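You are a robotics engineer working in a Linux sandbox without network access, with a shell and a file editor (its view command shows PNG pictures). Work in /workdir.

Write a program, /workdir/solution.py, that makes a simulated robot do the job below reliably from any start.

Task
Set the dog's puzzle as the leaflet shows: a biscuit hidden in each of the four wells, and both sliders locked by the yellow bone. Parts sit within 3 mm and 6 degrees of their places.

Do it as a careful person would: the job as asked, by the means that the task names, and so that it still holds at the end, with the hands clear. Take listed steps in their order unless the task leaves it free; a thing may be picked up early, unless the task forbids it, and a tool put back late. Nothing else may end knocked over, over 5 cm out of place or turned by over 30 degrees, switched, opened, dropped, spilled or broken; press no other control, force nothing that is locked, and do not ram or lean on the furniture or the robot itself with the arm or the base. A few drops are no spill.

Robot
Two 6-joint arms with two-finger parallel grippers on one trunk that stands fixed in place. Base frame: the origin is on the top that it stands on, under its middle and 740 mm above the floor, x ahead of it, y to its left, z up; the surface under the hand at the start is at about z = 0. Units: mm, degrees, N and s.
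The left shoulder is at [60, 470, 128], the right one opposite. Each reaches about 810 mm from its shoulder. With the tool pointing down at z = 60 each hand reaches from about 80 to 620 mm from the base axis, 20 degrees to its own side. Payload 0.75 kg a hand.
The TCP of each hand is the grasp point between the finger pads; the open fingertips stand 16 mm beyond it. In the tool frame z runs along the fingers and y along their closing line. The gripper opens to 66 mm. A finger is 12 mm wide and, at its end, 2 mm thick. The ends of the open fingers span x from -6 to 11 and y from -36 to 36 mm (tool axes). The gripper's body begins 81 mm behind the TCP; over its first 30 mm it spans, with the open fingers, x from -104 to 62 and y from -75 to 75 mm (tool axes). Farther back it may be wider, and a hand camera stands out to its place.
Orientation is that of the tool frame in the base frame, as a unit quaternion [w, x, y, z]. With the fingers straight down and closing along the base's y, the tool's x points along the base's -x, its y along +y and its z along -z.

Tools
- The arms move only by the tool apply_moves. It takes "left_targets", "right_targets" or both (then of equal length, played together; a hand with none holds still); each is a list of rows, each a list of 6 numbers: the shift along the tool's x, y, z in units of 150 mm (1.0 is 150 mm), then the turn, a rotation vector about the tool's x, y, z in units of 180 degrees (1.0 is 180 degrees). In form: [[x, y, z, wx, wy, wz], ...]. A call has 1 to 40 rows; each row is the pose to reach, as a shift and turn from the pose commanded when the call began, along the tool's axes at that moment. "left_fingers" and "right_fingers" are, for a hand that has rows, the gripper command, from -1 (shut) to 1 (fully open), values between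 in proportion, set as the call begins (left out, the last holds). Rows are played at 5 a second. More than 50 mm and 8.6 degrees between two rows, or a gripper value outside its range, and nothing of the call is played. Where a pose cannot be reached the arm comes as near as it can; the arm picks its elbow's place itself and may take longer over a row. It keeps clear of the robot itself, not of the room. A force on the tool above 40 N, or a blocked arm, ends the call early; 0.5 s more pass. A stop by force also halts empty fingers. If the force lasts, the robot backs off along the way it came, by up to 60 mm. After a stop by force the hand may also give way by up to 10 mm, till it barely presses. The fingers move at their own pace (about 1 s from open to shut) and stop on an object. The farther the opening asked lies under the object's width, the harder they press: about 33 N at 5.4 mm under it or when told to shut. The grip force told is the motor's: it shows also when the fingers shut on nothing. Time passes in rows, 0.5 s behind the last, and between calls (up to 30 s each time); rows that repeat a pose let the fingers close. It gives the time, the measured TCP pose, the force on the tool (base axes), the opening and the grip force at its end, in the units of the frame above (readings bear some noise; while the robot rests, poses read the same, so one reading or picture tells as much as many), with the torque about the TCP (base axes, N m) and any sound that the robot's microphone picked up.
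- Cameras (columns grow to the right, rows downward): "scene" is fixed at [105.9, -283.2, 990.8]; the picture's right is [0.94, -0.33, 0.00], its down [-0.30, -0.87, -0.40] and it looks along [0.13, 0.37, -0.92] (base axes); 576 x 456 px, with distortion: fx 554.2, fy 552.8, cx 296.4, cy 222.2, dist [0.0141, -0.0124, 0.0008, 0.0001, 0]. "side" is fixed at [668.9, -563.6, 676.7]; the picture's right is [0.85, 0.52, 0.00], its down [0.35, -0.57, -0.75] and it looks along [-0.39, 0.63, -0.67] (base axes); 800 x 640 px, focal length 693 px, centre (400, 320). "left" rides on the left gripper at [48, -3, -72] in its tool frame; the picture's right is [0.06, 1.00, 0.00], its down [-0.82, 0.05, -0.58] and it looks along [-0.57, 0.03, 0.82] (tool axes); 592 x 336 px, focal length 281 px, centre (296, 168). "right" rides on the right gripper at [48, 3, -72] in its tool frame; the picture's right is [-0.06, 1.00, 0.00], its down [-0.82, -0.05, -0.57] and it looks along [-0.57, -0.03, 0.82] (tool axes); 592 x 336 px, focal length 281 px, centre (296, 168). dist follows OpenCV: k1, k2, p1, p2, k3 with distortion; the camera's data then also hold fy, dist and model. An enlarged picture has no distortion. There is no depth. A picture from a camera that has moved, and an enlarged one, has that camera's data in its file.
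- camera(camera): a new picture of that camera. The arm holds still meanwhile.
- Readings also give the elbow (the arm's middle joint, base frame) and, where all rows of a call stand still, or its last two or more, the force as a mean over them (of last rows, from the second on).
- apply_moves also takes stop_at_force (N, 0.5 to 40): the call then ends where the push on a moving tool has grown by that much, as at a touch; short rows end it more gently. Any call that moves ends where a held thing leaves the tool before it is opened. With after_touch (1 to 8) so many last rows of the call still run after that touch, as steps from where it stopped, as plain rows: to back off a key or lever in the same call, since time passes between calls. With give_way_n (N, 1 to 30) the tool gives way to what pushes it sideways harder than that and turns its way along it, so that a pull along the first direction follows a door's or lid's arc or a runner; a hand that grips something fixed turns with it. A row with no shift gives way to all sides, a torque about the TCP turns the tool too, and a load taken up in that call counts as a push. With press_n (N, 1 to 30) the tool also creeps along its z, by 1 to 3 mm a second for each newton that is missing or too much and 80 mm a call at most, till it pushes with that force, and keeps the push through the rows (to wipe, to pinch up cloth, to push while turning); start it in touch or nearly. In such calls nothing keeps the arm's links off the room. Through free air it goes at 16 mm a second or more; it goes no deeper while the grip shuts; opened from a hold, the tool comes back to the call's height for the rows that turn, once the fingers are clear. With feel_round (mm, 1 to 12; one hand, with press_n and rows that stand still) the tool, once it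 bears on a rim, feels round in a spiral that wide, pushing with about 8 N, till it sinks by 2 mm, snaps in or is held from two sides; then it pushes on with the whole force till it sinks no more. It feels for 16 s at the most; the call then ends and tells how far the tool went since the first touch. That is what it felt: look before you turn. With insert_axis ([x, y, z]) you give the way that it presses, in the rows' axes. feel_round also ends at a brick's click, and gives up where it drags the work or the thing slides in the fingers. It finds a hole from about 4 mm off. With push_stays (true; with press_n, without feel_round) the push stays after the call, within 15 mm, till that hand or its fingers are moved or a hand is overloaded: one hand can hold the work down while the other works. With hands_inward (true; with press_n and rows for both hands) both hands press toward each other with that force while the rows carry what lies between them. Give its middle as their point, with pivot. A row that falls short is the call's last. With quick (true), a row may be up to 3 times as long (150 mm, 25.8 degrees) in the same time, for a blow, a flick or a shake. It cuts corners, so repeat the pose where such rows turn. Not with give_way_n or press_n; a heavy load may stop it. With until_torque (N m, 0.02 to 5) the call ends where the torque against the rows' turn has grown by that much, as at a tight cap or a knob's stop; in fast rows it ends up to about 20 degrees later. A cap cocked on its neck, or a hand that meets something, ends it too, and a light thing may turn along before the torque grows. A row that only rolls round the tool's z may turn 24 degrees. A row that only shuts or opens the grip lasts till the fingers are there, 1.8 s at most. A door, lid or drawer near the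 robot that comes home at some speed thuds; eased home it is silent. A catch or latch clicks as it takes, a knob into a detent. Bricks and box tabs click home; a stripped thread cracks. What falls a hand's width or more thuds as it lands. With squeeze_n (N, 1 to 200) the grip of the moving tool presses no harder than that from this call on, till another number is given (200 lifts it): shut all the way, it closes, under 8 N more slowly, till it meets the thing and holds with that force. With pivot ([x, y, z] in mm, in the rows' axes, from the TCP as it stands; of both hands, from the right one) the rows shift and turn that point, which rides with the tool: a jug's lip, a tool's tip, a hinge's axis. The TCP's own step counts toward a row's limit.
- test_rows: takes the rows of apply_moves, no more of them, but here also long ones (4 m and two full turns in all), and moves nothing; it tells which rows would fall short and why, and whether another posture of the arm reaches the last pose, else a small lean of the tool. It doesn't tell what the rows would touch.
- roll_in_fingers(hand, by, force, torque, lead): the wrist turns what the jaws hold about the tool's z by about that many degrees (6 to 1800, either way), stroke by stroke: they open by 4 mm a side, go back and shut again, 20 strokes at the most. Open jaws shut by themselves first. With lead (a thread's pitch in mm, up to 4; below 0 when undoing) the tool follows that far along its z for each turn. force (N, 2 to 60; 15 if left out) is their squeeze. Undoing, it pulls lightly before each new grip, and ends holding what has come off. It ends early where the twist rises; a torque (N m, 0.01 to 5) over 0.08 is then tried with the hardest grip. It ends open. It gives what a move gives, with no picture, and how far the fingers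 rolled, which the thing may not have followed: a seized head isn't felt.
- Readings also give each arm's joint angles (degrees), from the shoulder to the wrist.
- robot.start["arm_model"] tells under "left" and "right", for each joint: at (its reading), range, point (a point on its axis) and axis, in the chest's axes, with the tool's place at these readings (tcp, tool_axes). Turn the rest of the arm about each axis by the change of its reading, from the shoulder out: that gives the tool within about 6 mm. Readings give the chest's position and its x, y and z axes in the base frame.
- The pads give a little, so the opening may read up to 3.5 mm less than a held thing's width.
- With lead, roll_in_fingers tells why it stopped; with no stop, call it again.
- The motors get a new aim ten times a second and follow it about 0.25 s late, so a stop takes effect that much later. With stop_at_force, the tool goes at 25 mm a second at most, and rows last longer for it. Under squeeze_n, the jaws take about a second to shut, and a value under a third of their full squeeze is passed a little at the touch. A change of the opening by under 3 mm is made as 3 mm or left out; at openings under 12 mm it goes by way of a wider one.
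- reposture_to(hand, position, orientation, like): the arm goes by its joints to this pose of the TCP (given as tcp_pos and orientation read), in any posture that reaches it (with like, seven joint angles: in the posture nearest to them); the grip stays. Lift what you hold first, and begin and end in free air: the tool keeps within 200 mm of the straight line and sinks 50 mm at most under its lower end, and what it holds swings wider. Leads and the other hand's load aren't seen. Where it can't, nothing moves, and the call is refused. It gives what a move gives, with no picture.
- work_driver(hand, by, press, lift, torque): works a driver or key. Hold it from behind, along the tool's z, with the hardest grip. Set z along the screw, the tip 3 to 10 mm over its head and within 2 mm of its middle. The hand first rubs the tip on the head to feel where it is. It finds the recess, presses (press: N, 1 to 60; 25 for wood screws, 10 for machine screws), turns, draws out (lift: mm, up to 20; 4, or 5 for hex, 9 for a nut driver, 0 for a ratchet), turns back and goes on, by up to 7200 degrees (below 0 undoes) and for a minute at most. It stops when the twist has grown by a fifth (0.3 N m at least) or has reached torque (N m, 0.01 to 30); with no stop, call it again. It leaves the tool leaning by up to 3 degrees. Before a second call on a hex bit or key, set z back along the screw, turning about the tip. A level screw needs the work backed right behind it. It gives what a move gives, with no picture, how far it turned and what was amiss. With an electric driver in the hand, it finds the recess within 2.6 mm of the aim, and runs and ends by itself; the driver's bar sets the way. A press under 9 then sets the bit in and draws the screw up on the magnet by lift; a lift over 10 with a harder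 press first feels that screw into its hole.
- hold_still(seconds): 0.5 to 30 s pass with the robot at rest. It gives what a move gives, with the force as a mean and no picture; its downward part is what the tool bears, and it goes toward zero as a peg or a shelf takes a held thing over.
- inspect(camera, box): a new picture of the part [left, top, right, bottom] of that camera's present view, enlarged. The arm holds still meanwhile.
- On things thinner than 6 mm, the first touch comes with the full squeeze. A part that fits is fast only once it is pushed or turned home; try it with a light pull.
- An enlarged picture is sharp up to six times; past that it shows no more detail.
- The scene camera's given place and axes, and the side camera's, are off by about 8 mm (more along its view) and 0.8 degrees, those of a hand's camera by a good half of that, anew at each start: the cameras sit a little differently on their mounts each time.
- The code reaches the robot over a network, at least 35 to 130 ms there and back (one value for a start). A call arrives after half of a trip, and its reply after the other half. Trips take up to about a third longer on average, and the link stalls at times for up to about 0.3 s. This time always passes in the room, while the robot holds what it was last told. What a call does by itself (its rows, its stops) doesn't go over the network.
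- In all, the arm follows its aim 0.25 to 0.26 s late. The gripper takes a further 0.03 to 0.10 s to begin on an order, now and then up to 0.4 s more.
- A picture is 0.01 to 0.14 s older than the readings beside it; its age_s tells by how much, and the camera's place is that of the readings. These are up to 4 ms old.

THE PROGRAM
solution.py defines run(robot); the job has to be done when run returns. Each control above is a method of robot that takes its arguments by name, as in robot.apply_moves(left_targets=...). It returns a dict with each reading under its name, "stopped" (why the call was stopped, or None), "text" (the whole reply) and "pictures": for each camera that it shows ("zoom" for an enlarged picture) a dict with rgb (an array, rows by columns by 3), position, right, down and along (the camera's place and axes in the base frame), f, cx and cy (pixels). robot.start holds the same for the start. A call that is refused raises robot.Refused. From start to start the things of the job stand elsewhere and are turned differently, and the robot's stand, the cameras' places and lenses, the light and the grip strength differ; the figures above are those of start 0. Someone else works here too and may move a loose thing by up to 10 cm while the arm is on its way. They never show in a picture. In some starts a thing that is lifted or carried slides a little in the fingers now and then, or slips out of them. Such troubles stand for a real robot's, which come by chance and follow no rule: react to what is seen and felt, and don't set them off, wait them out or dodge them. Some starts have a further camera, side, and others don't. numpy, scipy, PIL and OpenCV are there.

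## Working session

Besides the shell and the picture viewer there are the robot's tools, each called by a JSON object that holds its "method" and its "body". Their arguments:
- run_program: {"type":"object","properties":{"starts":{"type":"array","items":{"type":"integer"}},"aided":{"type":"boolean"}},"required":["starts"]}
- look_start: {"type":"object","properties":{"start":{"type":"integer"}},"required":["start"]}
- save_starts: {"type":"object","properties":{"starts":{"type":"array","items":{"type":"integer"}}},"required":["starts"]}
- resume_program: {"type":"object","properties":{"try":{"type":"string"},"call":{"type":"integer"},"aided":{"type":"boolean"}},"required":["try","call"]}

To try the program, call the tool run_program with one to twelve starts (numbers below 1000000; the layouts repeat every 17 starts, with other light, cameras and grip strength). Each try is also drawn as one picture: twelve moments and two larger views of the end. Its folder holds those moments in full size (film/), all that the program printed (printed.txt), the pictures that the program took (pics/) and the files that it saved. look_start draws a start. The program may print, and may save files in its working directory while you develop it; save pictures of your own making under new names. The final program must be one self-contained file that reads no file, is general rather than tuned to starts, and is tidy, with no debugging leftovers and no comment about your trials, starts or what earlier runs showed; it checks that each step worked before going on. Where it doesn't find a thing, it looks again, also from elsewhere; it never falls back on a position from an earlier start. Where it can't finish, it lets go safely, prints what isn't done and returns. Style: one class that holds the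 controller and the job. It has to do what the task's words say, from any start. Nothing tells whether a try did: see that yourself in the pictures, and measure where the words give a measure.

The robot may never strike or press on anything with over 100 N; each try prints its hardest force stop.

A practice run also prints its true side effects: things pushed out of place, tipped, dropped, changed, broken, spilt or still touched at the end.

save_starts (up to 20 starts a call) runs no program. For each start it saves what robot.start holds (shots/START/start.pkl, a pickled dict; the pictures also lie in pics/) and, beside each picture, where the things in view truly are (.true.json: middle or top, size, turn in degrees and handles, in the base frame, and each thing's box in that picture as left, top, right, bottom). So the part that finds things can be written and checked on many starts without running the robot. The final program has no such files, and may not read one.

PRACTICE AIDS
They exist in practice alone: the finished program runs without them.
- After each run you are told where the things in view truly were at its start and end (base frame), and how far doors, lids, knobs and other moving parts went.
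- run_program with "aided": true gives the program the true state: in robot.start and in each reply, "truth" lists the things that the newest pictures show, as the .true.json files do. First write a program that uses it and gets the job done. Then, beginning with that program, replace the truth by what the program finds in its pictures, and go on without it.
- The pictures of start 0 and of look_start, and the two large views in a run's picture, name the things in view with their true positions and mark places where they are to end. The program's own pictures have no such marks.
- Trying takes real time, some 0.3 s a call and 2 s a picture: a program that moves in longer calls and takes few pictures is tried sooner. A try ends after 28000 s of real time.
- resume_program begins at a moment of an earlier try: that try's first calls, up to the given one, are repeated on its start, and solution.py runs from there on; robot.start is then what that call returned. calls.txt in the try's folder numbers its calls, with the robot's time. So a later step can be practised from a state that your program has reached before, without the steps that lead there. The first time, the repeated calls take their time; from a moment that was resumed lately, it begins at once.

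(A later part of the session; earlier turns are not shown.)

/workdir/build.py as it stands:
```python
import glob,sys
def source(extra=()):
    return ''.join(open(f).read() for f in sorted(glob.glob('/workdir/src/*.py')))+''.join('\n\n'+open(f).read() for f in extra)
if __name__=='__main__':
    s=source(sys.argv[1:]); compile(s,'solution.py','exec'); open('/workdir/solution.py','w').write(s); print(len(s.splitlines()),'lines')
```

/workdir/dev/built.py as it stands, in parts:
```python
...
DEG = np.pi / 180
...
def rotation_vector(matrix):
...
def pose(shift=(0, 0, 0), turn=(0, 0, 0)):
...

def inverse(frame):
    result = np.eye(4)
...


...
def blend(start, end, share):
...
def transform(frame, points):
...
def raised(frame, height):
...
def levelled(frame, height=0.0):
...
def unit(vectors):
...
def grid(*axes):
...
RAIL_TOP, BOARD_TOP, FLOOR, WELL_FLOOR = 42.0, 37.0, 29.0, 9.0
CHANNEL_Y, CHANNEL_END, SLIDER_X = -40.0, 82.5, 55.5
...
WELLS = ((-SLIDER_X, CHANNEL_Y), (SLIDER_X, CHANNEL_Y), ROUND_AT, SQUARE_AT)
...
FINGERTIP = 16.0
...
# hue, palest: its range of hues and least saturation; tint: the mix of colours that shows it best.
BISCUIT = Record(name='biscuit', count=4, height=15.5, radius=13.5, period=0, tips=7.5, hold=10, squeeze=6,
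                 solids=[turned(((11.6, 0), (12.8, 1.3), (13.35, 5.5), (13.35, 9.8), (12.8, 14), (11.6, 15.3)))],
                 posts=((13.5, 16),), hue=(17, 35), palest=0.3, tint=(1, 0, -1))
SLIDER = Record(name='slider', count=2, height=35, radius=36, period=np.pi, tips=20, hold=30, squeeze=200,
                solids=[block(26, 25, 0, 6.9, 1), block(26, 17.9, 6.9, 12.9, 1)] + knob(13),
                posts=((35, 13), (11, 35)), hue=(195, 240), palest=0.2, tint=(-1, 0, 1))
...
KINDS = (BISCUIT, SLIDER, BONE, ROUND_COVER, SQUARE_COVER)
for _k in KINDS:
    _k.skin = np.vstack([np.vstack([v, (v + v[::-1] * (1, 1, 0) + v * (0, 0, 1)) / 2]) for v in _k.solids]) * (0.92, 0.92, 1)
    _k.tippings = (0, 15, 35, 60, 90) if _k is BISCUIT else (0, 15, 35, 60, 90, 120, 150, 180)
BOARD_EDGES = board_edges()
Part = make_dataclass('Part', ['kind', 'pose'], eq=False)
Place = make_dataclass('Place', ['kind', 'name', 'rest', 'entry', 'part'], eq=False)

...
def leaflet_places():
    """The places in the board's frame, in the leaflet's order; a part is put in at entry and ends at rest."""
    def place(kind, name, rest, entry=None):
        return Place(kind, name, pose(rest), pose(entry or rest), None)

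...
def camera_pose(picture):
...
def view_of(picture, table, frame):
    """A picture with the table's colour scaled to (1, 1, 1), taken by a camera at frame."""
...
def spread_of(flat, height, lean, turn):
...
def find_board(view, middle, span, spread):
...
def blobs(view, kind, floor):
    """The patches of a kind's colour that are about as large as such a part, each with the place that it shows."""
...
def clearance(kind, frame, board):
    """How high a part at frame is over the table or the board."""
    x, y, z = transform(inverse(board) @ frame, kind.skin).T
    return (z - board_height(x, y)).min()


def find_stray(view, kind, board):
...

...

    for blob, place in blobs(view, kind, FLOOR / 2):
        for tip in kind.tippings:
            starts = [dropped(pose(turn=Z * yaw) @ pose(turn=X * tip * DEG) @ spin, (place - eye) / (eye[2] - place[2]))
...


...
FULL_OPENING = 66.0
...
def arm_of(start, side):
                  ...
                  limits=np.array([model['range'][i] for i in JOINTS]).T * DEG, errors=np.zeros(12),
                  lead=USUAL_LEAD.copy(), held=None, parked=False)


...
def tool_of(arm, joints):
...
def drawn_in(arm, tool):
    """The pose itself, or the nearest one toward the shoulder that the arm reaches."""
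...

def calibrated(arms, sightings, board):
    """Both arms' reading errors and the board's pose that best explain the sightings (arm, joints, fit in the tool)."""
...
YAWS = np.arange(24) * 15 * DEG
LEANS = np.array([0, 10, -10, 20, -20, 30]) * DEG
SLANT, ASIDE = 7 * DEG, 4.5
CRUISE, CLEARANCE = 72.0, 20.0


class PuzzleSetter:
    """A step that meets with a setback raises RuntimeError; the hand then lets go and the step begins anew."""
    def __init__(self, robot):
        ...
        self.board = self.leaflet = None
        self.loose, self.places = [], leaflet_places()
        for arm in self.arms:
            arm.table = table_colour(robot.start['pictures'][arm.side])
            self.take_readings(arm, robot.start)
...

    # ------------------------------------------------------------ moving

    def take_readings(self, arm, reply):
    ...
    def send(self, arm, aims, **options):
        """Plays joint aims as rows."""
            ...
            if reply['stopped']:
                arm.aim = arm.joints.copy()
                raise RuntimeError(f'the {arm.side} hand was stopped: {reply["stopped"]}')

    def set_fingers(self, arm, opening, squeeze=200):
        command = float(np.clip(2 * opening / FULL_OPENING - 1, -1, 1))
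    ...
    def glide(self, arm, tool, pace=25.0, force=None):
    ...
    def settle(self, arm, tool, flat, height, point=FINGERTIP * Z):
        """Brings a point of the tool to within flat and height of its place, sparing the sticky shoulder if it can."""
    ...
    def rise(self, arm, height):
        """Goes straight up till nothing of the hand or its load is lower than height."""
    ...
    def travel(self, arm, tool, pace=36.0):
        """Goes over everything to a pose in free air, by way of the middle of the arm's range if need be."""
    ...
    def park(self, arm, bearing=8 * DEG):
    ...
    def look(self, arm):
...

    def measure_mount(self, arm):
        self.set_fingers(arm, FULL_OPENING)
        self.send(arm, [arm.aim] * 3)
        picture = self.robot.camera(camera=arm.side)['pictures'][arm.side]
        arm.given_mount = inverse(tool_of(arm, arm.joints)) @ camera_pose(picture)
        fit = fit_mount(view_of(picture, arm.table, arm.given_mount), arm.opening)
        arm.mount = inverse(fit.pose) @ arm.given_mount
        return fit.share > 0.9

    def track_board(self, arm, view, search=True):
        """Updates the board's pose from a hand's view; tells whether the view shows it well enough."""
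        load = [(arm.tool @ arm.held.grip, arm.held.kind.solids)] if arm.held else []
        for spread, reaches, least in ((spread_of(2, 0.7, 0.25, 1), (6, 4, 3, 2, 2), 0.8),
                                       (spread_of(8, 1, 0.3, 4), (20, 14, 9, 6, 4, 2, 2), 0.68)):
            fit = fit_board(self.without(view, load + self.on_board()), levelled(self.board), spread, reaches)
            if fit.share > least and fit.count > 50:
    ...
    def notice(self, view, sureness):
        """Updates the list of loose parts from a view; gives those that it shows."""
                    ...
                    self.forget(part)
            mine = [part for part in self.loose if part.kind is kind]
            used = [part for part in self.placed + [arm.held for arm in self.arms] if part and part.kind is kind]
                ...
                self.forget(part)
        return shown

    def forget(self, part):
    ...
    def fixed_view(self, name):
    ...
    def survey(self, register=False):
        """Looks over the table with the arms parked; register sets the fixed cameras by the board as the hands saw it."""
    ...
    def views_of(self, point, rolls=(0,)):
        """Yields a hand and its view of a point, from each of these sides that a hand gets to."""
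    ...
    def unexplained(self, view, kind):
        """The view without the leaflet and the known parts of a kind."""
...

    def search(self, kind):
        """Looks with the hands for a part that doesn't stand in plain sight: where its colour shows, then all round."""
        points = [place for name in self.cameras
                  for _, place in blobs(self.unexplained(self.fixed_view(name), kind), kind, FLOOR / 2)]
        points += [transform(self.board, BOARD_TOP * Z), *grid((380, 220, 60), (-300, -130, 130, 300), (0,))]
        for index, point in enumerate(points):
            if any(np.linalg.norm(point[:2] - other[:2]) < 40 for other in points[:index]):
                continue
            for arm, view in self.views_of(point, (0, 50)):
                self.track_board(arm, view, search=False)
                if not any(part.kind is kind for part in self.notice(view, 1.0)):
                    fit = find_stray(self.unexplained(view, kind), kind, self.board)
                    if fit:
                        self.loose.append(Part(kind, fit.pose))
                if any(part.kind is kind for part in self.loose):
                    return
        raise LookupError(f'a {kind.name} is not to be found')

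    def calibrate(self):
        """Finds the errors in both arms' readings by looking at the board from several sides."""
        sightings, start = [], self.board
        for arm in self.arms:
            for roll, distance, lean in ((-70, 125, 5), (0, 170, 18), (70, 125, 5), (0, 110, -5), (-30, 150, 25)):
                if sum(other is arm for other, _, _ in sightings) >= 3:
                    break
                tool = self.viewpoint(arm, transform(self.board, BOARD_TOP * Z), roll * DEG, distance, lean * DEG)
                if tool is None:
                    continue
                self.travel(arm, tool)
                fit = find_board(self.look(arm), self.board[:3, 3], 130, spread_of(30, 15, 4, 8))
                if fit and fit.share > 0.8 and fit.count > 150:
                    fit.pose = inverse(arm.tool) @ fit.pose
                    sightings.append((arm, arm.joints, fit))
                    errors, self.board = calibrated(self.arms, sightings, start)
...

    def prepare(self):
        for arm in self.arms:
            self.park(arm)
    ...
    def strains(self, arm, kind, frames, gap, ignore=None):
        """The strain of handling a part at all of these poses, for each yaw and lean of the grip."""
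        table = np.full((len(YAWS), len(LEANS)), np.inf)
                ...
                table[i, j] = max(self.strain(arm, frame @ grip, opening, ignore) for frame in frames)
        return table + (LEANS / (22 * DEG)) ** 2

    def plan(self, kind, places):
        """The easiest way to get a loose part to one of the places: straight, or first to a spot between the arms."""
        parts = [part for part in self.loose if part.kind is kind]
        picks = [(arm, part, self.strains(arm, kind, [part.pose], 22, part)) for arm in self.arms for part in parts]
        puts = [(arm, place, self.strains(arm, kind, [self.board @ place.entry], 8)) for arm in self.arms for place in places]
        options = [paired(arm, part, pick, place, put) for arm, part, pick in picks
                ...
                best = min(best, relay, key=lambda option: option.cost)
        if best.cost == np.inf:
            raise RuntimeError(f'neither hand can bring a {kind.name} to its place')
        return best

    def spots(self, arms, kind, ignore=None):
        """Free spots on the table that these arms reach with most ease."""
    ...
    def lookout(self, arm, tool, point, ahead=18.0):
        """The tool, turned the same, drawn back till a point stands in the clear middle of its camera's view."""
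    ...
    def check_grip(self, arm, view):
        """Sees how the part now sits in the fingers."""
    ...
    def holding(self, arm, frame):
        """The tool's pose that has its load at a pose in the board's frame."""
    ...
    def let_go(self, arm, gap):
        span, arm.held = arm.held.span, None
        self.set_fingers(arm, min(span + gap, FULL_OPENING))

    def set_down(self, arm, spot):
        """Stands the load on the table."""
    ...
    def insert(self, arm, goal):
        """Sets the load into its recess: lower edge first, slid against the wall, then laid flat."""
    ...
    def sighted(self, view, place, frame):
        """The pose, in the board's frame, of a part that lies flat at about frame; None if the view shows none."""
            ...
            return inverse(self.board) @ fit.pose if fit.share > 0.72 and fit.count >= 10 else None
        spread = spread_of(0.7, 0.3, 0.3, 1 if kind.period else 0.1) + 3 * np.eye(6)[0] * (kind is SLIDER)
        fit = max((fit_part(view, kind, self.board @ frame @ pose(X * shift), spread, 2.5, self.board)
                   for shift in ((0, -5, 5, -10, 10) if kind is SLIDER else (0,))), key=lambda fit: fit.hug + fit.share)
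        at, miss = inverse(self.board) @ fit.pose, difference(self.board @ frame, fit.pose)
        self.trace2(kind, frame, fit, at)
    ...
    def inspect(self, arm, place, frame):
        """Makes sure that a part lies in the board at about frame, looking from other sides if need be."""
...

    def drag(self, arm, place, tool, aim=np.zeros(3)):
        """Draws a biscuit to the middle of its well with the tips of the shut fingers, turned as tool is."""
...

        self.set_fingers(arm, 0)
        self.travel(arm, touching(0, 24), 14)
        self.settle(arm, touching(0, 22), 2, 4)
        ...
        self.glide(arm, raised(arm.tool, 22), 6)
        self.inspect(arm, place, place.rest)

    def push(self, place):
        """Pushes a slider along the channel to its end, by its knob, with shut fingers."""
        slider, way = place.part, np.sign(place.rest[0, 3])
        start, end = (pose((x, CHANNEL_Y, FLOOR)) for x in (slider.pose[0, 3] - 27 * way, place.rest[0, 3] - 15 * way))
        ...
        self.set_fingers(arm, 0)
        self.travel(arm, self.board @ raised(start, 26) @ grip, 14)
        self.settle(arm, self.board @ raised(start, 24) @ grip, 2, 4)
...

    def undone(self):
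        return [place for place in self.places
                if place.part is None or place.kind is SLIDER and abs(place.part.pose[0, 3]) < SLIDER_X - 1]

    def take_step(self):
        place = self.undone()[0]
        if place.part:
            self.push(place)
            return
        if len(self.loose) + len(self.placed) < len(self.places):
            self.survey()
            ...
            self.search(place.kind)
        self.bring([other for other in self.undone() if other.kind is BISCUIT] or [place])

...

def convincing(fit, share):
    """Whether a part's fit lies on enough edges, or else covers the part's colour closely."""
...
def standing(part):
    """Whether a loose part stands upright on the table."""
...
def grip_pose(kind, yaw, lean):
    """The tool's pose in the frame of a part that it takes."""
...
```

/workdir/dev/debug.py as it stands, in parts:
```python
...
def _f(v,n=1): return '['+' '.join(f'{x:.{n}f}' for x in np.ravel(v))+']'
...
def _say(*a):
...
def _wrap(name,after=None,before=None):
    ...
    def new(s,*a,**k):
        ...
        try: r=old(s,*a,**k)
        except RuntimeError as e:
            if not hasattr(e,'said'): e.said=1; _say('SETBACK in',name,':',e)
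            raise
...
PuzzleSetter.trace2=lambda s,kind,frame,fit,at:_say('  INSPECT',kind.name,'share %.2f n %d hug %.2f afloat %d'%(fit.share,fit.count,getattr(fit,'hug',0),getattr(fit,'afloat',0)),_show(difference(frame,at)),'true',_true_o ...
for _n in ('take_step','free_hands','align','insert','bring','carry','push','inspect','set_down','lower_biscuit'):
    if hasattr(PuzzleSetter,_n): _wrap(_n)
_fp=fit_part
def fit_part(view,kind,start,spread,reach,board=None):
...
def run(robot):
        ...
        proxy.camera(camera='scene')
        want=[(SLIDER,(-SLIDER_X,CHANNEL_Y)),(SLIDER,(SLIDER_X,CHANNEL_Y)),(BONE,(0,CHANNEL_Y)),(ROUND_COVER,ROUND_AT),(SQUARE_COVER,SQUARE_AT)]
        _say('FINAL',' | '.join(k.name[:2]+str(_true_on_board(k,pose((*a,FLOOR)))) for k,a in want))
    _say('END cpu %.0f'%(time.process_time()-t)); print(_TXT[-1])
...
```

View /workdir/pics/m.png

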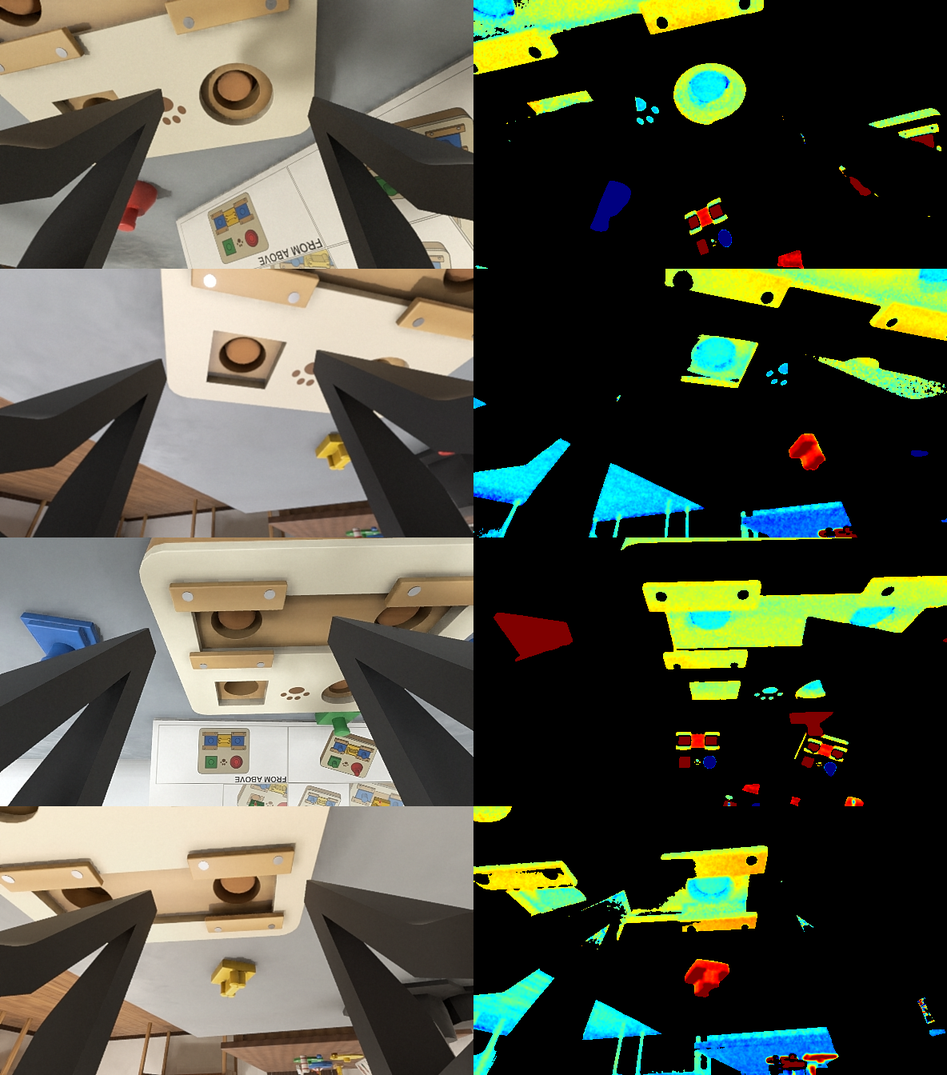

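```bash
cd /workdir && python3 - <<'E'
import re
def sub(p,a,b,n=1):
    s=open(p).read(); assert s.count(a)>=1,(p,a[:60]); open(p,'w').write(s.replace(a,b) if n==0 else s.replace(a,b,n))
def between(p,a,b,new):
    s=open(p).read(); i=s.index(a); j=s.index(b,i) if b else len(s); open(p,'w').write(s[:i]+new+s[j:])
A,B,C,D,E,F=['src/'+n+'.py' for n in ('a_geometry','b_shapes','c_vision','d_arm','e_control','f_job')]
sub(A,'''def inverse(frame):''','''def quaternion_of(frame):
    turn = rotation_vector(frame)
    half = np.linalg.norm(turn) / 2
    return np.r_[np.cos(half), np.sin(half) * unit(turn)]


def inverse(frame):''')
between(B,'for _k in KINDS:','BOARD_EDGES =','')
sub(B,"tips=7.5, hold=10,","tips=5.5, hold=8.5,")
sub(C,'''    x, y, z = transform(inverse(board) @ frame, kind.skin).T
''','''    skin = np.vstack([np.vstack([solid, (solid + solid[::-1] * (1, 1, 0) + solid * Z) / 2]) for solid in kind.solids])
    x, y, z = transform(inverse(board) @ frame, skin * (0.92, 0.92, 1)).T
''')
sub(C,"for tip in kind.tippings:","for tip in (0, 15, 35, 60, 90) + (120, 150, 180) * (kind is not BISCUIT):")
sub(D,"held=None, parked=False)","held=None, parked=False, halted=False)")

sub(E,'''        self.loose, self.places = [], leaflet_places()
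''','''        self.loose, self.places = [], leaflet_places()
        self.setbacks, self.chance = 0, np.random.default_rng(0)
''')
sub(E,'''    # ------------------------------------------------------------ moving
''','''    def missing(self, kind):
        """How many parts of a kind are not accounted for."""
        known = self.loose + self.placed + [arm.held for arm in self.arms if arm.held]
        return kind.count - sum(part.kind is kind for part in known)

    def undone(self):
        return [place for place in self.places
                if place.part is None or place.kind is SLIDER and abs(place.part.pose[0, 3]) < SLIDER_X - 1]

    # ------------------------------------------------------------ moving
''')
sub(E,'''                arm.aim = arm.joints.copy()
''','''                arm.aim, arm.halted = arm.joints.copy(), True
''')
sub(E,'''    def set_fingers(self''','''    def restate_aim(self, arm):
        """Commands the arm's pose outright, since a stop leaves in doubt from where the rows count."""
        arm.aim = arm.joints + arm.lead.mean(0)
        tool = tool_of(arm, arm.aim)
        with suppress(self.robot.Refused):
            self.take_readings(arm, self.robot.reposture_to(
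                hand=arm.side, position=tool[:3, 3].tolist(), orientation=quaternion_of(tool).tolist(),
                like=np.insert(arm.aim / DEG, 2, 0).tolist()))
        arm.halted = False

    def set_fingers(self''')
between(E,'''            mine = [part for part in self.loose if part.kind is kind]''','''        return shown
''','''            mine = sorted((part for part in self.loose if part.kind is kind), key=shown.__contains__)
            for part in mine[:max(0, -self.missing(kind))]:
                self.forget(part)
''')
between(E,'''    def measure_mount(self''','''    def track_board''','''    def measure_mount(self, arm):
        """Finds how the hand's camera sits, from the outline of the fingers against the table."""
        fits = []
        for bearing in (8, -15, 30):
            self.park(arm, bearing * DEG)
            self.set_fingers(arm, FULL_OPENING)
            self.send(arm, [arm.aim] * 3)
            picture = self.robot.camera(camera=arm.side)['pictures'][arm.side]
            arm.given_mount = inverse(tool_of(arm, arm.joints)) @ camera_pose(picture)
            fits.append(fit_mount(view_of(picture, arm.table, arm.given_mount), arm.opening))
            if fits[-1].share > 0.85:
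                break
        arm.mount = inverse(max(fits, key=lambda fit: fit.share).pose) @ arm.given_mount

''')
between(E,'''    def search(self, kind):''','''    def calibrate''','''    def search(self, kind):
        """Looks with the hands for the missing parts of a kind: on the board, where their colour shows, all round."""
        points = [transform(self.board, (x, y, BOARD_TOP)) for x, y in grid((-50, 50), (CHANNEL_Y, 45))]
        points += [place for name in self.cameras
                   for _, place in blobs(self.unexplained(self.fixed_view(name), kind), kind, FLOOR / 2)]
        points += list(SWEEP)
        for index, point in enumerate(points):
            if any(np.linalg.norm(point[:2] - other[:2]) < 40 for other in points[:index]):
                continue
            for arm, view in self.views_of(point, (0, 50)):
                on_board = self.track_board(arm, view, search=False)
                self.notice(view, 1.0)
                for place in self.undone():
                    if on_board and place.kind is kind is BISCUIT and self.missing(kind):
                        at = self.sighted(view, place, place.rest)
                        place.part = None if at is None else Part(kind, at)
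                fit = self.missing(kind) and find_stray(self.unexplained(view, kind), kind, self.board)
                if fit:
                    self.loose.append(Part(kind, fit.pose))
                if not self.missing(kind):
                    return
        raise LookupError(f'a {kind.name} is not to be found')

    def search_board(self):
        for point in SWEEP:
            for _, view in self.views_of(point):
                fit = find_board(view, point, 160, spread_of(30, 15, 4, 8))
                if fit and fit.share > 0.8 and fit.count > 150:
                    self.board = levelled(fit.pose)
                    return
        raise LookupError('the board is not to be found')

''')
between(E,'''
    def prepare(self):''',None,'''        if not all(any(other is arm for other, _, _ in sightings) for arm in self.arms):
            self.board = None
            raise RuntimeError('a hand did not get to see the board')

    def prepare(self):
        for arm in self.arms:
            self.measure_mount(arm)
        self.survey()
        if self.board is None:
            self.search_board()
        self.calibrate()
        self.survey(register=True)
''')
sub(E,'''CRUISE, CLEARANCE = 72.0, 20.0
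''','''CRUISE, CLEARANCE = 72.0, 20.0
SWEEP = grid((380, 220, 60), (-300, -130, 130, 300), (0,))
''')

sub(F,'''        return table + (LEANS / (22 * DEG)) ** 2
''','''        return table + (LEANS / (22 * DEG)) ** 2 + self.setbacks * self.chance.random(table.shape)
''')
sub(F,'''        """The strain of handling a part at all of these poses, for each yaw and lean of the grip."""''',
'''        """The strain of handling a part at all these poses, for each yaw and lean; setbacks shuffle the choice."""''')
sub(F,'''        parts = [part for part in self.loose if part.kind is kind]
''','''        parts = [part for part in self.loose if part.kind is kind]
        parts = [part for part in parts if not standing(part)] or parts
''')
sub(F,'''        if best.cost == np.inf:
            raise''','''        if best.cost == np.inf:
            for part in parts:
                self.forget(part)
            raise''')
sub(F,'''    def spots(self''','''    def plan_touch(self, kind, frames, ignore, cost=0):
        """The hand, and its pose in a part's frame, for working with shut fingers where it would hold the part."""
        tables = [self.strains(arm, kind, [self.board @ frame for frame in frames], -FULL_OPENING, ignore)
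                  + 3 * arm.parked + cost for arm in self.arms]
        k, i, j = np.unravel_index(np.argmin(tables), np.shape(tables))
        if tables[k][i, j] == np.inf:
            raise RuntimeError(f'neither hand gets at the {kind.name}')
        return self.arms[k], grip_pose(kind, YAWS[i], LEANS[j])

    def spots(self''')
sub(F,'''        span, arm.held = arm.held.span, None
        self.set_fingers(arm, min(span + gap, FULL_OPENING))
''','''        held, arm.held = arm.held, None
        self.set_fingers(arm, min(held.span + gap, FULL_OPENING), held.kind.squeeze)
''')
sub(F,'''        spread = spread_of(0.7, 0.3, 0.3, 1 if kind.period else 0.1) + 3 * np.eye(6)[0] * (kind is SLIDER)
        fit = max((fit_part(view, kind, self.board @ frame @ pose(X * shift), spread, 2.5, self.board)
                   for shift in ((0, -5, 5, -10, 10) if kind is SLIDER else (0,))), key=lambda fit: fit.hug + fit.share)
''','''        spread, starts = spread_of(0.7, 0.3, 0.3, 1 if kind.period else 0.1), [frame]
        if kind is SLIDER:
            spread[0], starts = 3.7, [blend(place.entry, place.rest, step / 11) for step in range(-1, 12)]
        fit = max((fit_part(view, kind, self.board @ start, spread, 2.5, self.board) for start in starts),
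                  key=lambda fit: (fit.hug + fit.share) * min(fit.count, 30))
''')
between(F,'''    def drag(self''','''        self.set_fingers(arm, 0)
        self.travel(arm, self.board @ raised(start, 26)''','''    def centre(self, place):
        """Draws a biscuit toward the middle of its well with the tips of the shut fingers."""
        frame, way = place.part.pose, (place.rest - place.part.pose)[:3, 3]
        arm, grip = self.plan_touch(BISCUIT, [raised(place.rest, BISCUIT.height - BISCUIT.tips)], None)
        tool = self.board @ place.rest @ grip
        corner = np.array([2.7 + 5 * np.clip(-8 * tool[2, 0], -1, 1), 0, FINGERTIP])

        def touching(height):
            point = transform(self.board, frame[:3, 3] - 0.7 * way + Z * (BISCUIT.height + height))
            return pose(point - transform(tool, corner)) @ tool

        self.approach_board(arm, touching(0))
        self.travel(arm, touching(24), 14)
        self.settle(arm, touching(22), 2, 4)
        self.glide(arm, touching(4), 6)
        self.settle(arm, touching(4), 1.5, 2)
        self.glide(arm, touching(-1), 3, -2 * Z)
        lead = arm.lead.copy()
        self.settle(arm, pose(self.board[:3, :3] @ way - 0.7 * Z) @ arm.tool, 0.8, 2.5)
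        arm.lead = lead
        self.glide(arm, raised(arm.tool, 22), 6)
        self.inspect(arm, place, place.rest)

    def approach_board(self, arm, tool):
        """Takes a fresh look at the board from over a pose of the tool, then shuts the fingers."""
        self.set_fingers(arm, FULL_OPENING)
        self.travel(arm, self.lookout(arm, tool, transform(tool, FINGERTIP * Z)))
        if not self.track_board(arm, self.look(arm)):
            raise RuntimeError('the board is out of sight')
        self.set_fingers(arm, 0)

    def push(self, place):
        """Pushes a slider along the channel to its end, by its knob, with shut fingers."""
        slider, way = place.part, np.sign(place.rest[0, 3])
        start, end = (pose((x, CHANNEL_Y, FLOOR)) for x in (slider.pose[0, 3] - 27 * way, place.rest[0, 3] - 15 * way))
        arm, grip = self.plan_touch(SLIDER, [start, end], slider, 2 * np.sin(2 * YAWS[:, None]) ** 2)
        self.approach_board(arm, self.board @ start @ grip)
''')
sub(F,'''        self.set_fingers(arm, 0)
        self.travel(arm, self.board @ raised(start, 26)''','''        self.travel(arm, self.board @ raised(start, 26)''')
between(F,'''    def undone(self):''','''def convincing''','''    def take_step(self, place):
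        kind = place.kind
        if place.part:
            self.push(place)
        elif self.missing(kind):
            self.survey()
            if self.missing(kind):
                self.search(kind)
        else:
            self.bring([other for other in self.undone() if other.kind is BISCUIT] or [place])

    def centre_biscuits(self):
        for place in self.places[:BISCUIT.count]:
            for _ in range(4):
                if np.linalg.norm((place.part.pose - place.rest)[:2, 3]) > 2:
                    self.centre(place)

    def review(self):
        """Looks once more at the parts that can be lifted out; one that no view shows in its place is not done."""
        doubtful = [place for place in self.places if place.kind not in (BISCUIT, SLIDER)]
        while doubtful:
            place = doubtful[0]
            for arm, view in self.views_of(transform(self.board, place.rest[:3, 3]), (0, 60, -60)):
                if self.track_board(arm, view):
                    doubtful = [other for other in doubtful if self.sighted(view, other, other.rest) is None]
                if place not in doubtful:
                    break
            else:
                place.part = None
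                raise RuntimeError(f'the {place.name} does not lie in its place')

    def free_hands(self):
        """After a setback: stands any load on the table, opens the fingers and lifts them clear."""
        for arm in self.arms:
            if arm.held:
                self.set_fingers(arm, 0, arm.held.kind.squeeze)
                arm.held = arm.held if arm.opening > arm.held.span - 6 else None
            if not arm.held and not arm.parked:
                self.set_fingers(arm, min(arm.opening + 8, FULL_OPENING))
            self.rise(arm, CRUISE)
            if arm.halted:
                self.restate_aim(arm)
            if arm.held:
                spots = self.spots([arm], arm.held.kind)
                self.set_down(arm, spots[self.setbacks % len(spots)])
                self.rise(arm, CRUISE)

    def attempt(self, step, *arguments):
        """Runs a step from free hands; tells whether it went through."""
        try:
            if self.shaken:
                self.free_hands()
            self.shaken = False
            step(*arguments)
        except Exception as setback:
            print(f'Setback: {setback}')
            self.setbacks += PATIENCE // 2 if isinstance(setback, LookupError) else 1
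            self.shaken = True
        return not self.shaken

    def run(self):
        while self.setbacks < PATIENCE and not self.attempt(self.prepare):
            pass
        most = 0
        while self.setbacks < PATIENCE:
            undone = self.undone()
            if len(self.places) - len(undone) > most:
                most, self.setbacks = len(self.places) - len(undone), 0
            if undone:
                self.attempt(self.take_step, undone[0])
            elif self.attempt(self.review):
                break
        for arm in self.arms * 3:
            if not arm.parked:
                self.attempt(self.park, arm)
        undone = ', '.join(place.name for place in self.undone())
        print(f'Not done: {undone}.' if undone else 'The puzzle is set.')


''')
sub(F,'''    def centre_biscuits(self):
        for place in self.places[:BISCUIT.count]:
            for _ in range(4):
                if np.linalg.norm((place.part.pose - place.rest)[:2, 3]) > 2:
                    self.centre(place)

''','')
sub(F,'''        if place.part:
            self.push(place)
''','''        if place.part:
            place.nudges += 1
            (self.push if kind is SLIDER else self.centre)(place)
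''')
sub(F,'''[other for other in self.undone() if other.kind is BISCUIT] or [place]''','''[other for other in self.undone() if other.kind is BISCUIT and not other.part] or [place]''')
between(E,'''    def undone(self):''','''    # ------------------------------------------------------------ moving''','''    def undone(self):
        return [place for place in self.places if not done(place)]

''')
sub(E,'''                    if on_board and place.kind is kind is BISCUIT and self.missing(kind):''','''                    if on_board and place.kind is kind is BISCUIT and not place.part and self.missing(kind):''')
sub(E,"self.setbacks, self.chance = 0, np.random.default_rng(0)","self.setbacks, self.shaken, self.chance = 0, False, np.random.default_rng(0)")
sub(E,"CRUISE, CLEARANCE = 72.0, 20.0\n","CRUISE, CLEARANCE = 72.0, 20.0\nPATIENCE = 10\n")
sub(F,'''def convincing''','''def done(place):
    """Whether a place has its part; a biscuit that won't be drawn to the middle of its well is left as it lies."""
    if place.part is None:
        return False
    if place.kind is SLIDER:
        return abs(place.part.pose[0, 3]) > SLIDER_X - 1
    return place.kind is not BISCUIT or place.nudges >= 5 or np.linalg.norm((place.part.pose - place.rest)[:2, 3]) < 2


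def convincing''')
sub(F,'''            place.nudges += 1
            (self.push if kind is SLIDER else self.centre)(place)
''','''            place.nudges += 1
            if kind is SLIDER:
                self.push(place)
            else:
                self.centre(place)
''')
sub(F,'''        self.inspect(arm, place, place.rest)

    def bring''','''        self.inspect(arm, place, place.rest)
        if not done(place):
            raise RuntimeError(f'the {place.name} has stopped short')

    def bring''')
sub(B,"['kind', 'name', 'rest', 'entry', 'part']","['kind', 'name', 'rest', 'entry', 'part', 'nudges']")
sub(B,"pose(entry or rest), None)","pose(entry or rest), None, 0)")
p='dev/debug.py'
sub(p,"'inspect','set_down','lower_biscuit')","'inspect','set_down','lower_biscuit','centre','review','search','prepare')")
sub(p,"_fp=fit_part","""_wrap('centre',lambda s,r,place:_say('NOTE centred to',_f((place.part.pose-place.rest)[:2,3])),lambda s,place:_say('NOTE centre from',_f((place.part.pose-place.rest)[:2,3])))
_wrap('search',None,lambda s,kind:_say('NOTE search',kind.name))
_wrap('review',None,lambda s:_say('REVIEW'))
_fm=fit_mount
def fit_mount(view,opening):
    f=_fm(view,opening); _say('NOTE'*int(f.share<.85),'mount share %.2f'%f.share); return f
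_cal=calibrated
def calibrated(arms,sightings,board):
    _say('  sighting',sightings[-1][0].side,'share %.2f n %d'%(sightings[-1][2].share,sightings[-1][2].count)); return _cal(arms,sightings,board)
_fp=fit_part""")
sub(p,"        except RuntimeError as e:\n            if not hasattr(e,'said'): e.said=1; _say('SETBACK in',name,':',e)","        except Exception as e:\n            if not hasattr(e,'said'): e.said=1; _say('SETBACK in',name,':',e,'' if type(e) in (RuntimeError,LookupError) else traceback.format_exc()[-700:].replace('\\n','/'))")
sub(p,"want=[(SLIDER","want=[(SLIDER")
sub(p,"        _say('FINAL'","        _say('BISC',' | '.join(str(_true_on_board(BISCUIT,pose((*a,9)))) for a in WELLS))\n        _say('FINAL'")
E
cat > dev/exp_drop.py <<'E'
_rng=np.random.default_rng(int(time.time()*1000)%100000)
_dropped=set()
_carry=PuzzleSetter.carry
def _carry2(self,arm,entry):
    goal=_carry(self,arm,entry); kind=arm.held.kind
    if kind.name not in _dropped and kind.name in DROP:
        _dropped.add(kind.name)
        share=_rng.uniform(0,1)
        over=raised(goal,_rng.uniform(25,70)); over[:2,3]+=_rng.normal(0,1,2)*(12 if share<.5 else 45)
        tool=drawn_in(arm,self.holding(arm,over)); self.travel(arm,tool)
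        _say('NOTE DROP',kind.name,_f(over[:3,3]))
        self.set_fingers(arm,arm.held.span+14); self.set_fingers(arm,0)
        self.check_grip(arm,self.look(arm))
    return goal
PuzzleSetter.carry=_carry2
DROP=('biscuit','slider','bone','round cover','square cover')
E
python3 build.py dev/debug.py dev/exp_drop.py
```

```text
1814 lines
```

{"method": "run_program", "body": {"starts": [0,1,2,3,4,5], "aided": true}}

```text
start 0: the program ran to its end; ended at 348 s after 202 calls; force stops 0; side effects: none; picture: runs/019_start0/film.png
truly, at the start (base frame, mm): dog puzzle board middle [356.0, 23.0, 21.0], turned -84.0 degrees; dog biscuit middle [188.0, 38.0, 8.0], turned -76.0 degrees; dog biscuit middle [165.0, 224.0, 8.0], turned 82.0 degrees; dog biscuit middle [162.0, 106.0, 8.0], turned 42.0 degrees; dog biscuit middle [262.0, 236.0, 8.0], turned 154.0 degrees; blue slider middle [369.0, 212.0, 18.0], turned 172.0 degrees; blue slider middle [378.0, -181.0, 18.0], turned -9.0 degrees; yellow bone block middle [193.0, -121.0, 17.0], turned 39.0 degrees; red round cover middle [471.0, -257.0, 26.0], turned 173.0 degrees; green square cover middle [506.0, 126.0, 20.0], turned -180.0 degrees; leaflet middle [645.0, 67.0, 133.0], turned -90.0 degrees
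truly, at the end (base frame, mm): dog puzzle board middle [356.0, 23.0, 21.0], turned -84.0 degrees; dog biscuit middle [188.0, 38.0, 8.0], turned -76.0 degrees; dog biscuit middle [165.0, 224.0, 8.0], turned 82.0 degrees; dog biscuit middle [162.0, 106.0, 8.0], turned 42.0 degrees; dog biscuit middle [288.0, 10.0, 45.0], turned 153.0 degrees; blue slider middle [369.0, 212.0, 18.0], turned 172.0 degrees; blue slider middle [378.0, -181.0, 18.0], turned -9.0 degrees; yellow bone block middle [193.0, -121.0, 17.0], turned 39.0 degrees; red round cover middle [471.0, -257.0, 26.0], turned 173.0 degrees; green square cover middle [506.0, 126.0, 20.0], turned -180.0 degrees
Setback: the biscuit has slipped out
Setback: neither hand can bring a biscuit to its place
Setback: the biscuit is no longer where it was
Setback: neither hand can bring a biscuit to its place
Setback: neither hand can bring a biscuit to its place
Setback: neither hand can bring a biscuit to its place
Setback: the biscuit is no longer where it was
Setback: neither hand can bring a biscuit to its place
Setback: neither hand can bring a biscuit to its place
Setback: neither hand can bring a biscuit to its place
Not done: biscuit under the first slider, biscuit under the second slider, biscuit under the round cover, biscuit under the square cover, first slider, second slider, bone, round cover, square cover.
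 202  347.9 END cpu 68

start 1: the program ran to its end; ended at 1168 s after 834 calls; force stops 0; side effects: none; picture: runs/019_start1/film.png
truly, at the start (base frame, mm): dog puzzle board middle [352.0, 49.0, 21.0], turned 12.0 degrees; dog biscuit middle [307.0, -190.0, 8.0], turned 6.0 degrees; dog biscuit middle [252.0, -252.0, 8.0], turned -2.0 degrees; dog biscuit middle [-2.0, -146.0, 8.0], turned 12.0 degrees; dog biscuit middle [4.0, -205.0, 8.0], turned 139.0 degrees; blue slider middle [108.0, -156.0, 18.0], turned 151.0 degrees; blue slider middle [82.0, 304.0, 18.0], turned 2.0 degrees; yellow bone block middle [198.0, 274.0, 17.0], turned 86.0 degrees; red round cover middle [151.0, 90.0, 26.0], turned 155.0 degrees; green square cover middle [378.0, -196.0, 20.0], turned -8.0 degrees
truly, at the end (base frame, mm): dog puzzle board middle [349.0, 45.0, 21.0], turned 11.0 degrees; dog biscuit middle [290.0, 80.0, 17.0], turned 25.0 degrees; dog biscuit middle [277.0, 37.0, 48.0], turned 23.0 degrees; dog biscuit middle [392.0, 99.0, 17.0], turned 162.0 degrees; blue slider middle [412.0, 17.0, 47.0], turned -169.0 degrees; blue slider middle [301.0, -4.0, 47.0], turned -169.0 degrees; yellow bone block middle [359.0, -2.0, 51.0], turned 11.0 degrees; red round cover middle [151.0, 90.0, 26.0], turned 155.0 degrees; green square cover middle [378.0, -196.0, 20.0], turned -8.0 degrees
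Setback: the biscuit has slipped out
Setback: the biscuit under the second slider does not lie in its place
Setback: the biscuit under the second slider does not lie in its place
Setback: the biscuit under the second slider does not lie in its place
Setback: the biscuit under the second slider does not lie in its place
Setback: the biscuit under the second slider does not lie in its place
Setback: the slider has slipped out
Setback: the slider is not where it was
Setback: the bone has slipped out
Setback: neither hand can bring a bone to its place
Setback: neither hand can bring a bone to its place
Setback: neither hand can bring a bone to its place
Setback: neither hand can bring a bone to its place
Setback: neither hand can bring a bone to its place
Setback: neither hand can bring a bone to its place
Setback: neither hand can bring a bone to its place
Setback: neither hand can bring a bone to its place
Setback: neither hand can bring a bone to its place
Not done: bone, round cover, square cover.
 834 1168.1 END cpu 116

start 2: the program ran to its end; ended at 881 s after 640 calls; force stops 0; side effects: none; picture: runs/019_start2/film.png
truly, at the start (base frame, mm): dog puzzle board middle [350.0, 9.0, 21.0], turned 170.0 degrees; dog biscuit middle [374.0, -197.0, 8.0], turned -108.0 degrees; dog biscuit middle [214.0, -271.0, 8.0], turned 128.0 degrees; dog biscuit middle [157.0, -223.0, 8.0], turned 46.0 degrees; dog biscuit middle [4.0, -251.0, 8.0], turned 93.0 degrees; blue slider middle [47.0, -135.0, 18.0], turned -99.0 degrees; blue slider middle [-5.0, 225.0, 18.0], turned -141.0 degrees; yellow bone block middle [352.0, 239.0, 17.0], turned -126.0 degrees; red round cover middle [135.0, -29.0, 26.0], turned 115.0 degrees; green square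 cover middle [219.0, -164.0, 20.0], turned 78.0 degrees
truly, at the end (base frame, mm): dog puzzle board middle [351.0, 13.0, 21.0], turned 170.0 degrees; blue slider middle [303.0, 61.0, 47.0], turned 170.0 degrees; blue slider middle [413.0, 42.0, 47.0], turned -10.0 degrees; yellow bone block middle [358.0, 52.0, 46.0], turned -11.0 degrees; red round cover middle [393.0, -42.0, 55.0], turned 122.0 degrees; green square cover middle [295.0, -25.0, 57.0], turned 79.0 degrees
Setback: the biscuit has slipped out
Setback: the slider has slipped out
Setback: the bone has slipped out
Setback: the round cover has slipped out
Setback: the square cover has slipped out
Setback: neither hand can bring a square cover to its place
Setback: neither hand can bring a square cover to its place
Setback: neither hand can bring a square cover to its place
Setback: neither hand can bring a square cover to its place
Setback: neither hand can bring a square cover to its place
Setback: neither hand can bring a square cover to its place
Setback: neither hand can bring a square cover to its place
Setback: neither hand can bring a square cover to its place
Setback: neither hand can bring a square cover to its place
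Not done: square cover.
 640  880.5 END cpu 65

start 3: the program ran to its end; ended at 920 s after 570 calls; force stops 0; side effects: none; picture: runs/019_start3/film.png
truly, at the start (base frame, mm): dog puzzle board middle [193.0, 9.0, 21.0], turned 164.0 degrees; dog biscuit middle [121.0, 205.0, 8.0], turned 95.0 degrees; dog biscuit middle [125.0, 264.0, 8.0], turned -52.0 degrees; dog biscuit middle [229.0, 206.0, 8.0], turned 66.0 degrees; dog biscuit middle [208.0, 302.0, 8.0], turned 133.0 degrees; blue slider middle [306.0, 243.0, 18.0], turned 1.0 degrees; blue slider middle [251.0, -254.0, 18.0], turned -129.0 degrees; yellow bone block middle [284.0, -352.0, 17.0], turned 164.0 degrees; red round cover middle [405.0, -160.0, 26.0], turned 14.0 degrees; green square cover middle [347.0, 386.0, 20.0], turned 133.0 degrees; leaflet middle [563.0, 181.0, 133.0], turned -71.0 degrees
truly, at the end (base frame, mm): dog puzzle board middle [193.0, 9.0, 21.0], turned 164.0 degrees; dog biscuit middle [121.0, 205.0, 8.0], turned 95.0 degrees; dog biscuit middle [183.0, 62.0, 37.0], turned -72.0 degrees; dog biscuit middle [229.0, 206.0, 8.0], turned 66.0 degrees; dog biscuit middle [208.0, 302.0, 8.0], turned 133.0 degrees; blue slider middle [306.0, 243.0, 18.0], turned 1.0 degrees; blue slider middle [251.0, -254.0, 18.0], turned -129.0 degrees; yellow bone block middle [284.0, -352.0, 17.0], turned 164.0 degrees; red round cover middle [405.0, -160.0, 26.0], turned 14.0 degrees; green square cover middle [347.0, 386.0, 20.0], turned 133.0 degrees
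Setback: the biscuit has slipped out
Setback: neither hand can bring a biscuit to its place
Setback: the biscuit is no longer where it was
Setback: neither hand can bring a biscuit to its place
Setback: the biscuit is no longer where it was
Setback: neither hand can bring a biscuit to its place
Setback: neither hand can bring a biscuit to its place
Setback: neither hand can bring a biscuit to its place
Setback: the biscuit is no longer where it was
Setback: the biscuit is no longer where it was
Not done: biscuit under the first slider, biscuit under the second slider, biscuit under the round cover, biscuit under the square cover, first slider, second slider, bone, round cover, square cover.
 570  919.9 END cpu 134

start 4: the program ran to its end; ended at 504 s after 361 calls; force stops 0; side effects: none; picture: runs/019_start4/film.png
truly, at the start (base frame, mm): dog puzzle board middle [213.0, -97.0, 21.0], turned -180.0 degrees; dog biscuit middle [355.0, 61.0, 8.0], turned 12.0 degrees; dog biscuit middle [285.0, 185.0, 8.0], turned 50.0 degrees; dog biscuit middle [432.0, 24.0, 8.0], turned -33.0 degrees; dog biscuit middle [388.0, 210.0, 8.0], turned -165.0 degrees; blue slider middle [463.0, 124.0, 18.0], turned -3.0 degrees; blue slider middle [340.0, -245.0, 18.0], turned 166.0 degrees; yellow bone block middle [132.0, -323.0, 17.0], turned -28.0 degrees; red round cover middle [242.0, -277.0, 26.0], turned 33.0 degrees; green square cover middle [316.0, 308.0, 20.0], turned -15.0 degrees; leaflet middle [631.0, -97.0, 133.0], turned -90.0 degrees
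truly, at the end (base frame, mm): dog puzzle board middle [213.0, -96.0, 21.0], turned 180.0 degrees; dog biscuit middle [202.0, -94.0, 45.0], turned 3.0 degrees; dog biscuit middle [268.0, -55.0, 17.0], turned 29.0 degrees; dog biscuit middle [432.0, 24.0, 8.0], turned -33.0 degrees; dog biscuit middle [157.0, -55.0, 17.0], turned -150.0 degrees; blue slider middle [463.0, 124.0, 18.0], turned -3.0 degrees; blue slider middle [340.0, -245.0, 18.0], turned 166.0 degrees; yellow bone block middle [132.0, -323.0, 17.0], turned -28.0 degrees; red round cover middle [242.0, -277.0, 26.0], turned 33.0 degrees; green square cover middle [316.0, 308.0, 20.0], turned -15.0 degrees
Setback: the biscuit has slipped out
Setback: the biscuit under the second slider does not lie in its place
Setback: the biscuit under the second slider does not lie in its place
Setback: a move was refused: row 25 steps farther than a row can; nothing moved
Setback: a move was refused: row 24 steps farther than a row can; nothing moved
Setback: the right hand finds no free way
Setback: the right hand finds no free way
Setback: the right hand finds no free way
Setback: the right hand finds no free way
Setback: the right hand finds no free way
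Setback: the right hand finds no free way
Setback: the right hand finds no free way
Setback: the right hand finds no free way
Setback: the right hand finds no free way
Setback: the right hand finds no free way
Not done: biscuit under the round cover, biscuit under the square cover, first slider, second slider, bone, round cover, square cover.
 361  503.6 END cpu 44

start 5: the program ran to its end; ended at 537 s after 350 calls; force stops 1, the hardest at 41 N; side effects: none; picture: runs/019_start5/film.png
truly, at the start (base frame, mm): dog puzzle board middle [245.0, 10.0, 21.0], turned 137.0 degrees; dog biscuit middle [234.0, 221.0, 8.0], turned -103.0 degrees; dog biscuit middle [253.0, 272.0, 8.0], turned -14.0 degrees; dog biscuit middle [315.0, 250.0, 8.0], turned -86.0 degrees; dog biscuit middle [373.0, 280.0, 8.0], turned 67.0 degrees; blue slider middle [477.0, 101.0, 18.0], turned 114.0 degrees; blue slider middle [299.0, -316.0, 18.0], turned 159.0 degrees; yellow bone block middle [198.0, -230.0, 17.0], turned 177.0 degrees; red round cover middle [479.0, -200.0, 26.0], turned 169.0 degrees; green square cover middle [468.0, 314.0, 20.0], turned -37.0 degrees; leaflet middle [662.0, 50.0, 133.0], turned -82.0 degrees
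truly, at the end (base frame, mm): dog puzzle board middle [245.0, 10.0, 21.0], turned 137.0 degrees; dog biscuit middle [176.0, 10.0, 17.0], turned -131.0 degrees; dog biscuit middle [250.0, -57.0, 22.0], turned -2.0 degrees; dog biscuit middle [313.0, 2.0, 17.0], turned 5.0 degrees; dog biscuit middle [232.0, 77.0, 17.0], turned 95.0 degrees; blue slider middle [477.0, 101.0, 18.0], turned 114.0 degrees; blue slider middle [299.0, -316.0, 18.0], turned 159.0 degrees; yellow bone block middle [198.0, -230.0, 17.0], turned 177.0 degrees; red round cover middle [479.0, -200.0, 26.0], turned 169.0 degrees; green square cover middle [468.0, 314.0, 20.0], turned -37.0 degrees
Setback: the biscuit has slipped out
Setback: the biscuit is not where it was
Setback: the biscuit is no longer where it was
Setback: the biscuit is no longer where it was
Setback: the biscuit is not where it was
Setback: the biscuit is not where it was
Setback: the biscuit is no longer where it was
Setback: the biscuit is not where it was
Setback: the biscuit is not where it was
Setback: the biscuit is not where it was
Setback: the biscuit under the round cover does not lie in its place
Setback: the right hand was stopped: stopped in row 3 (right hand): the force on the tool passed its limit at 41 N (the readings are from after the stop); the commanded pose is now the measured one
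Not done: biscuit under the round cover, first slider, second slider, bone, round cover, square cover.
 350  537.3 END cpu 52
```

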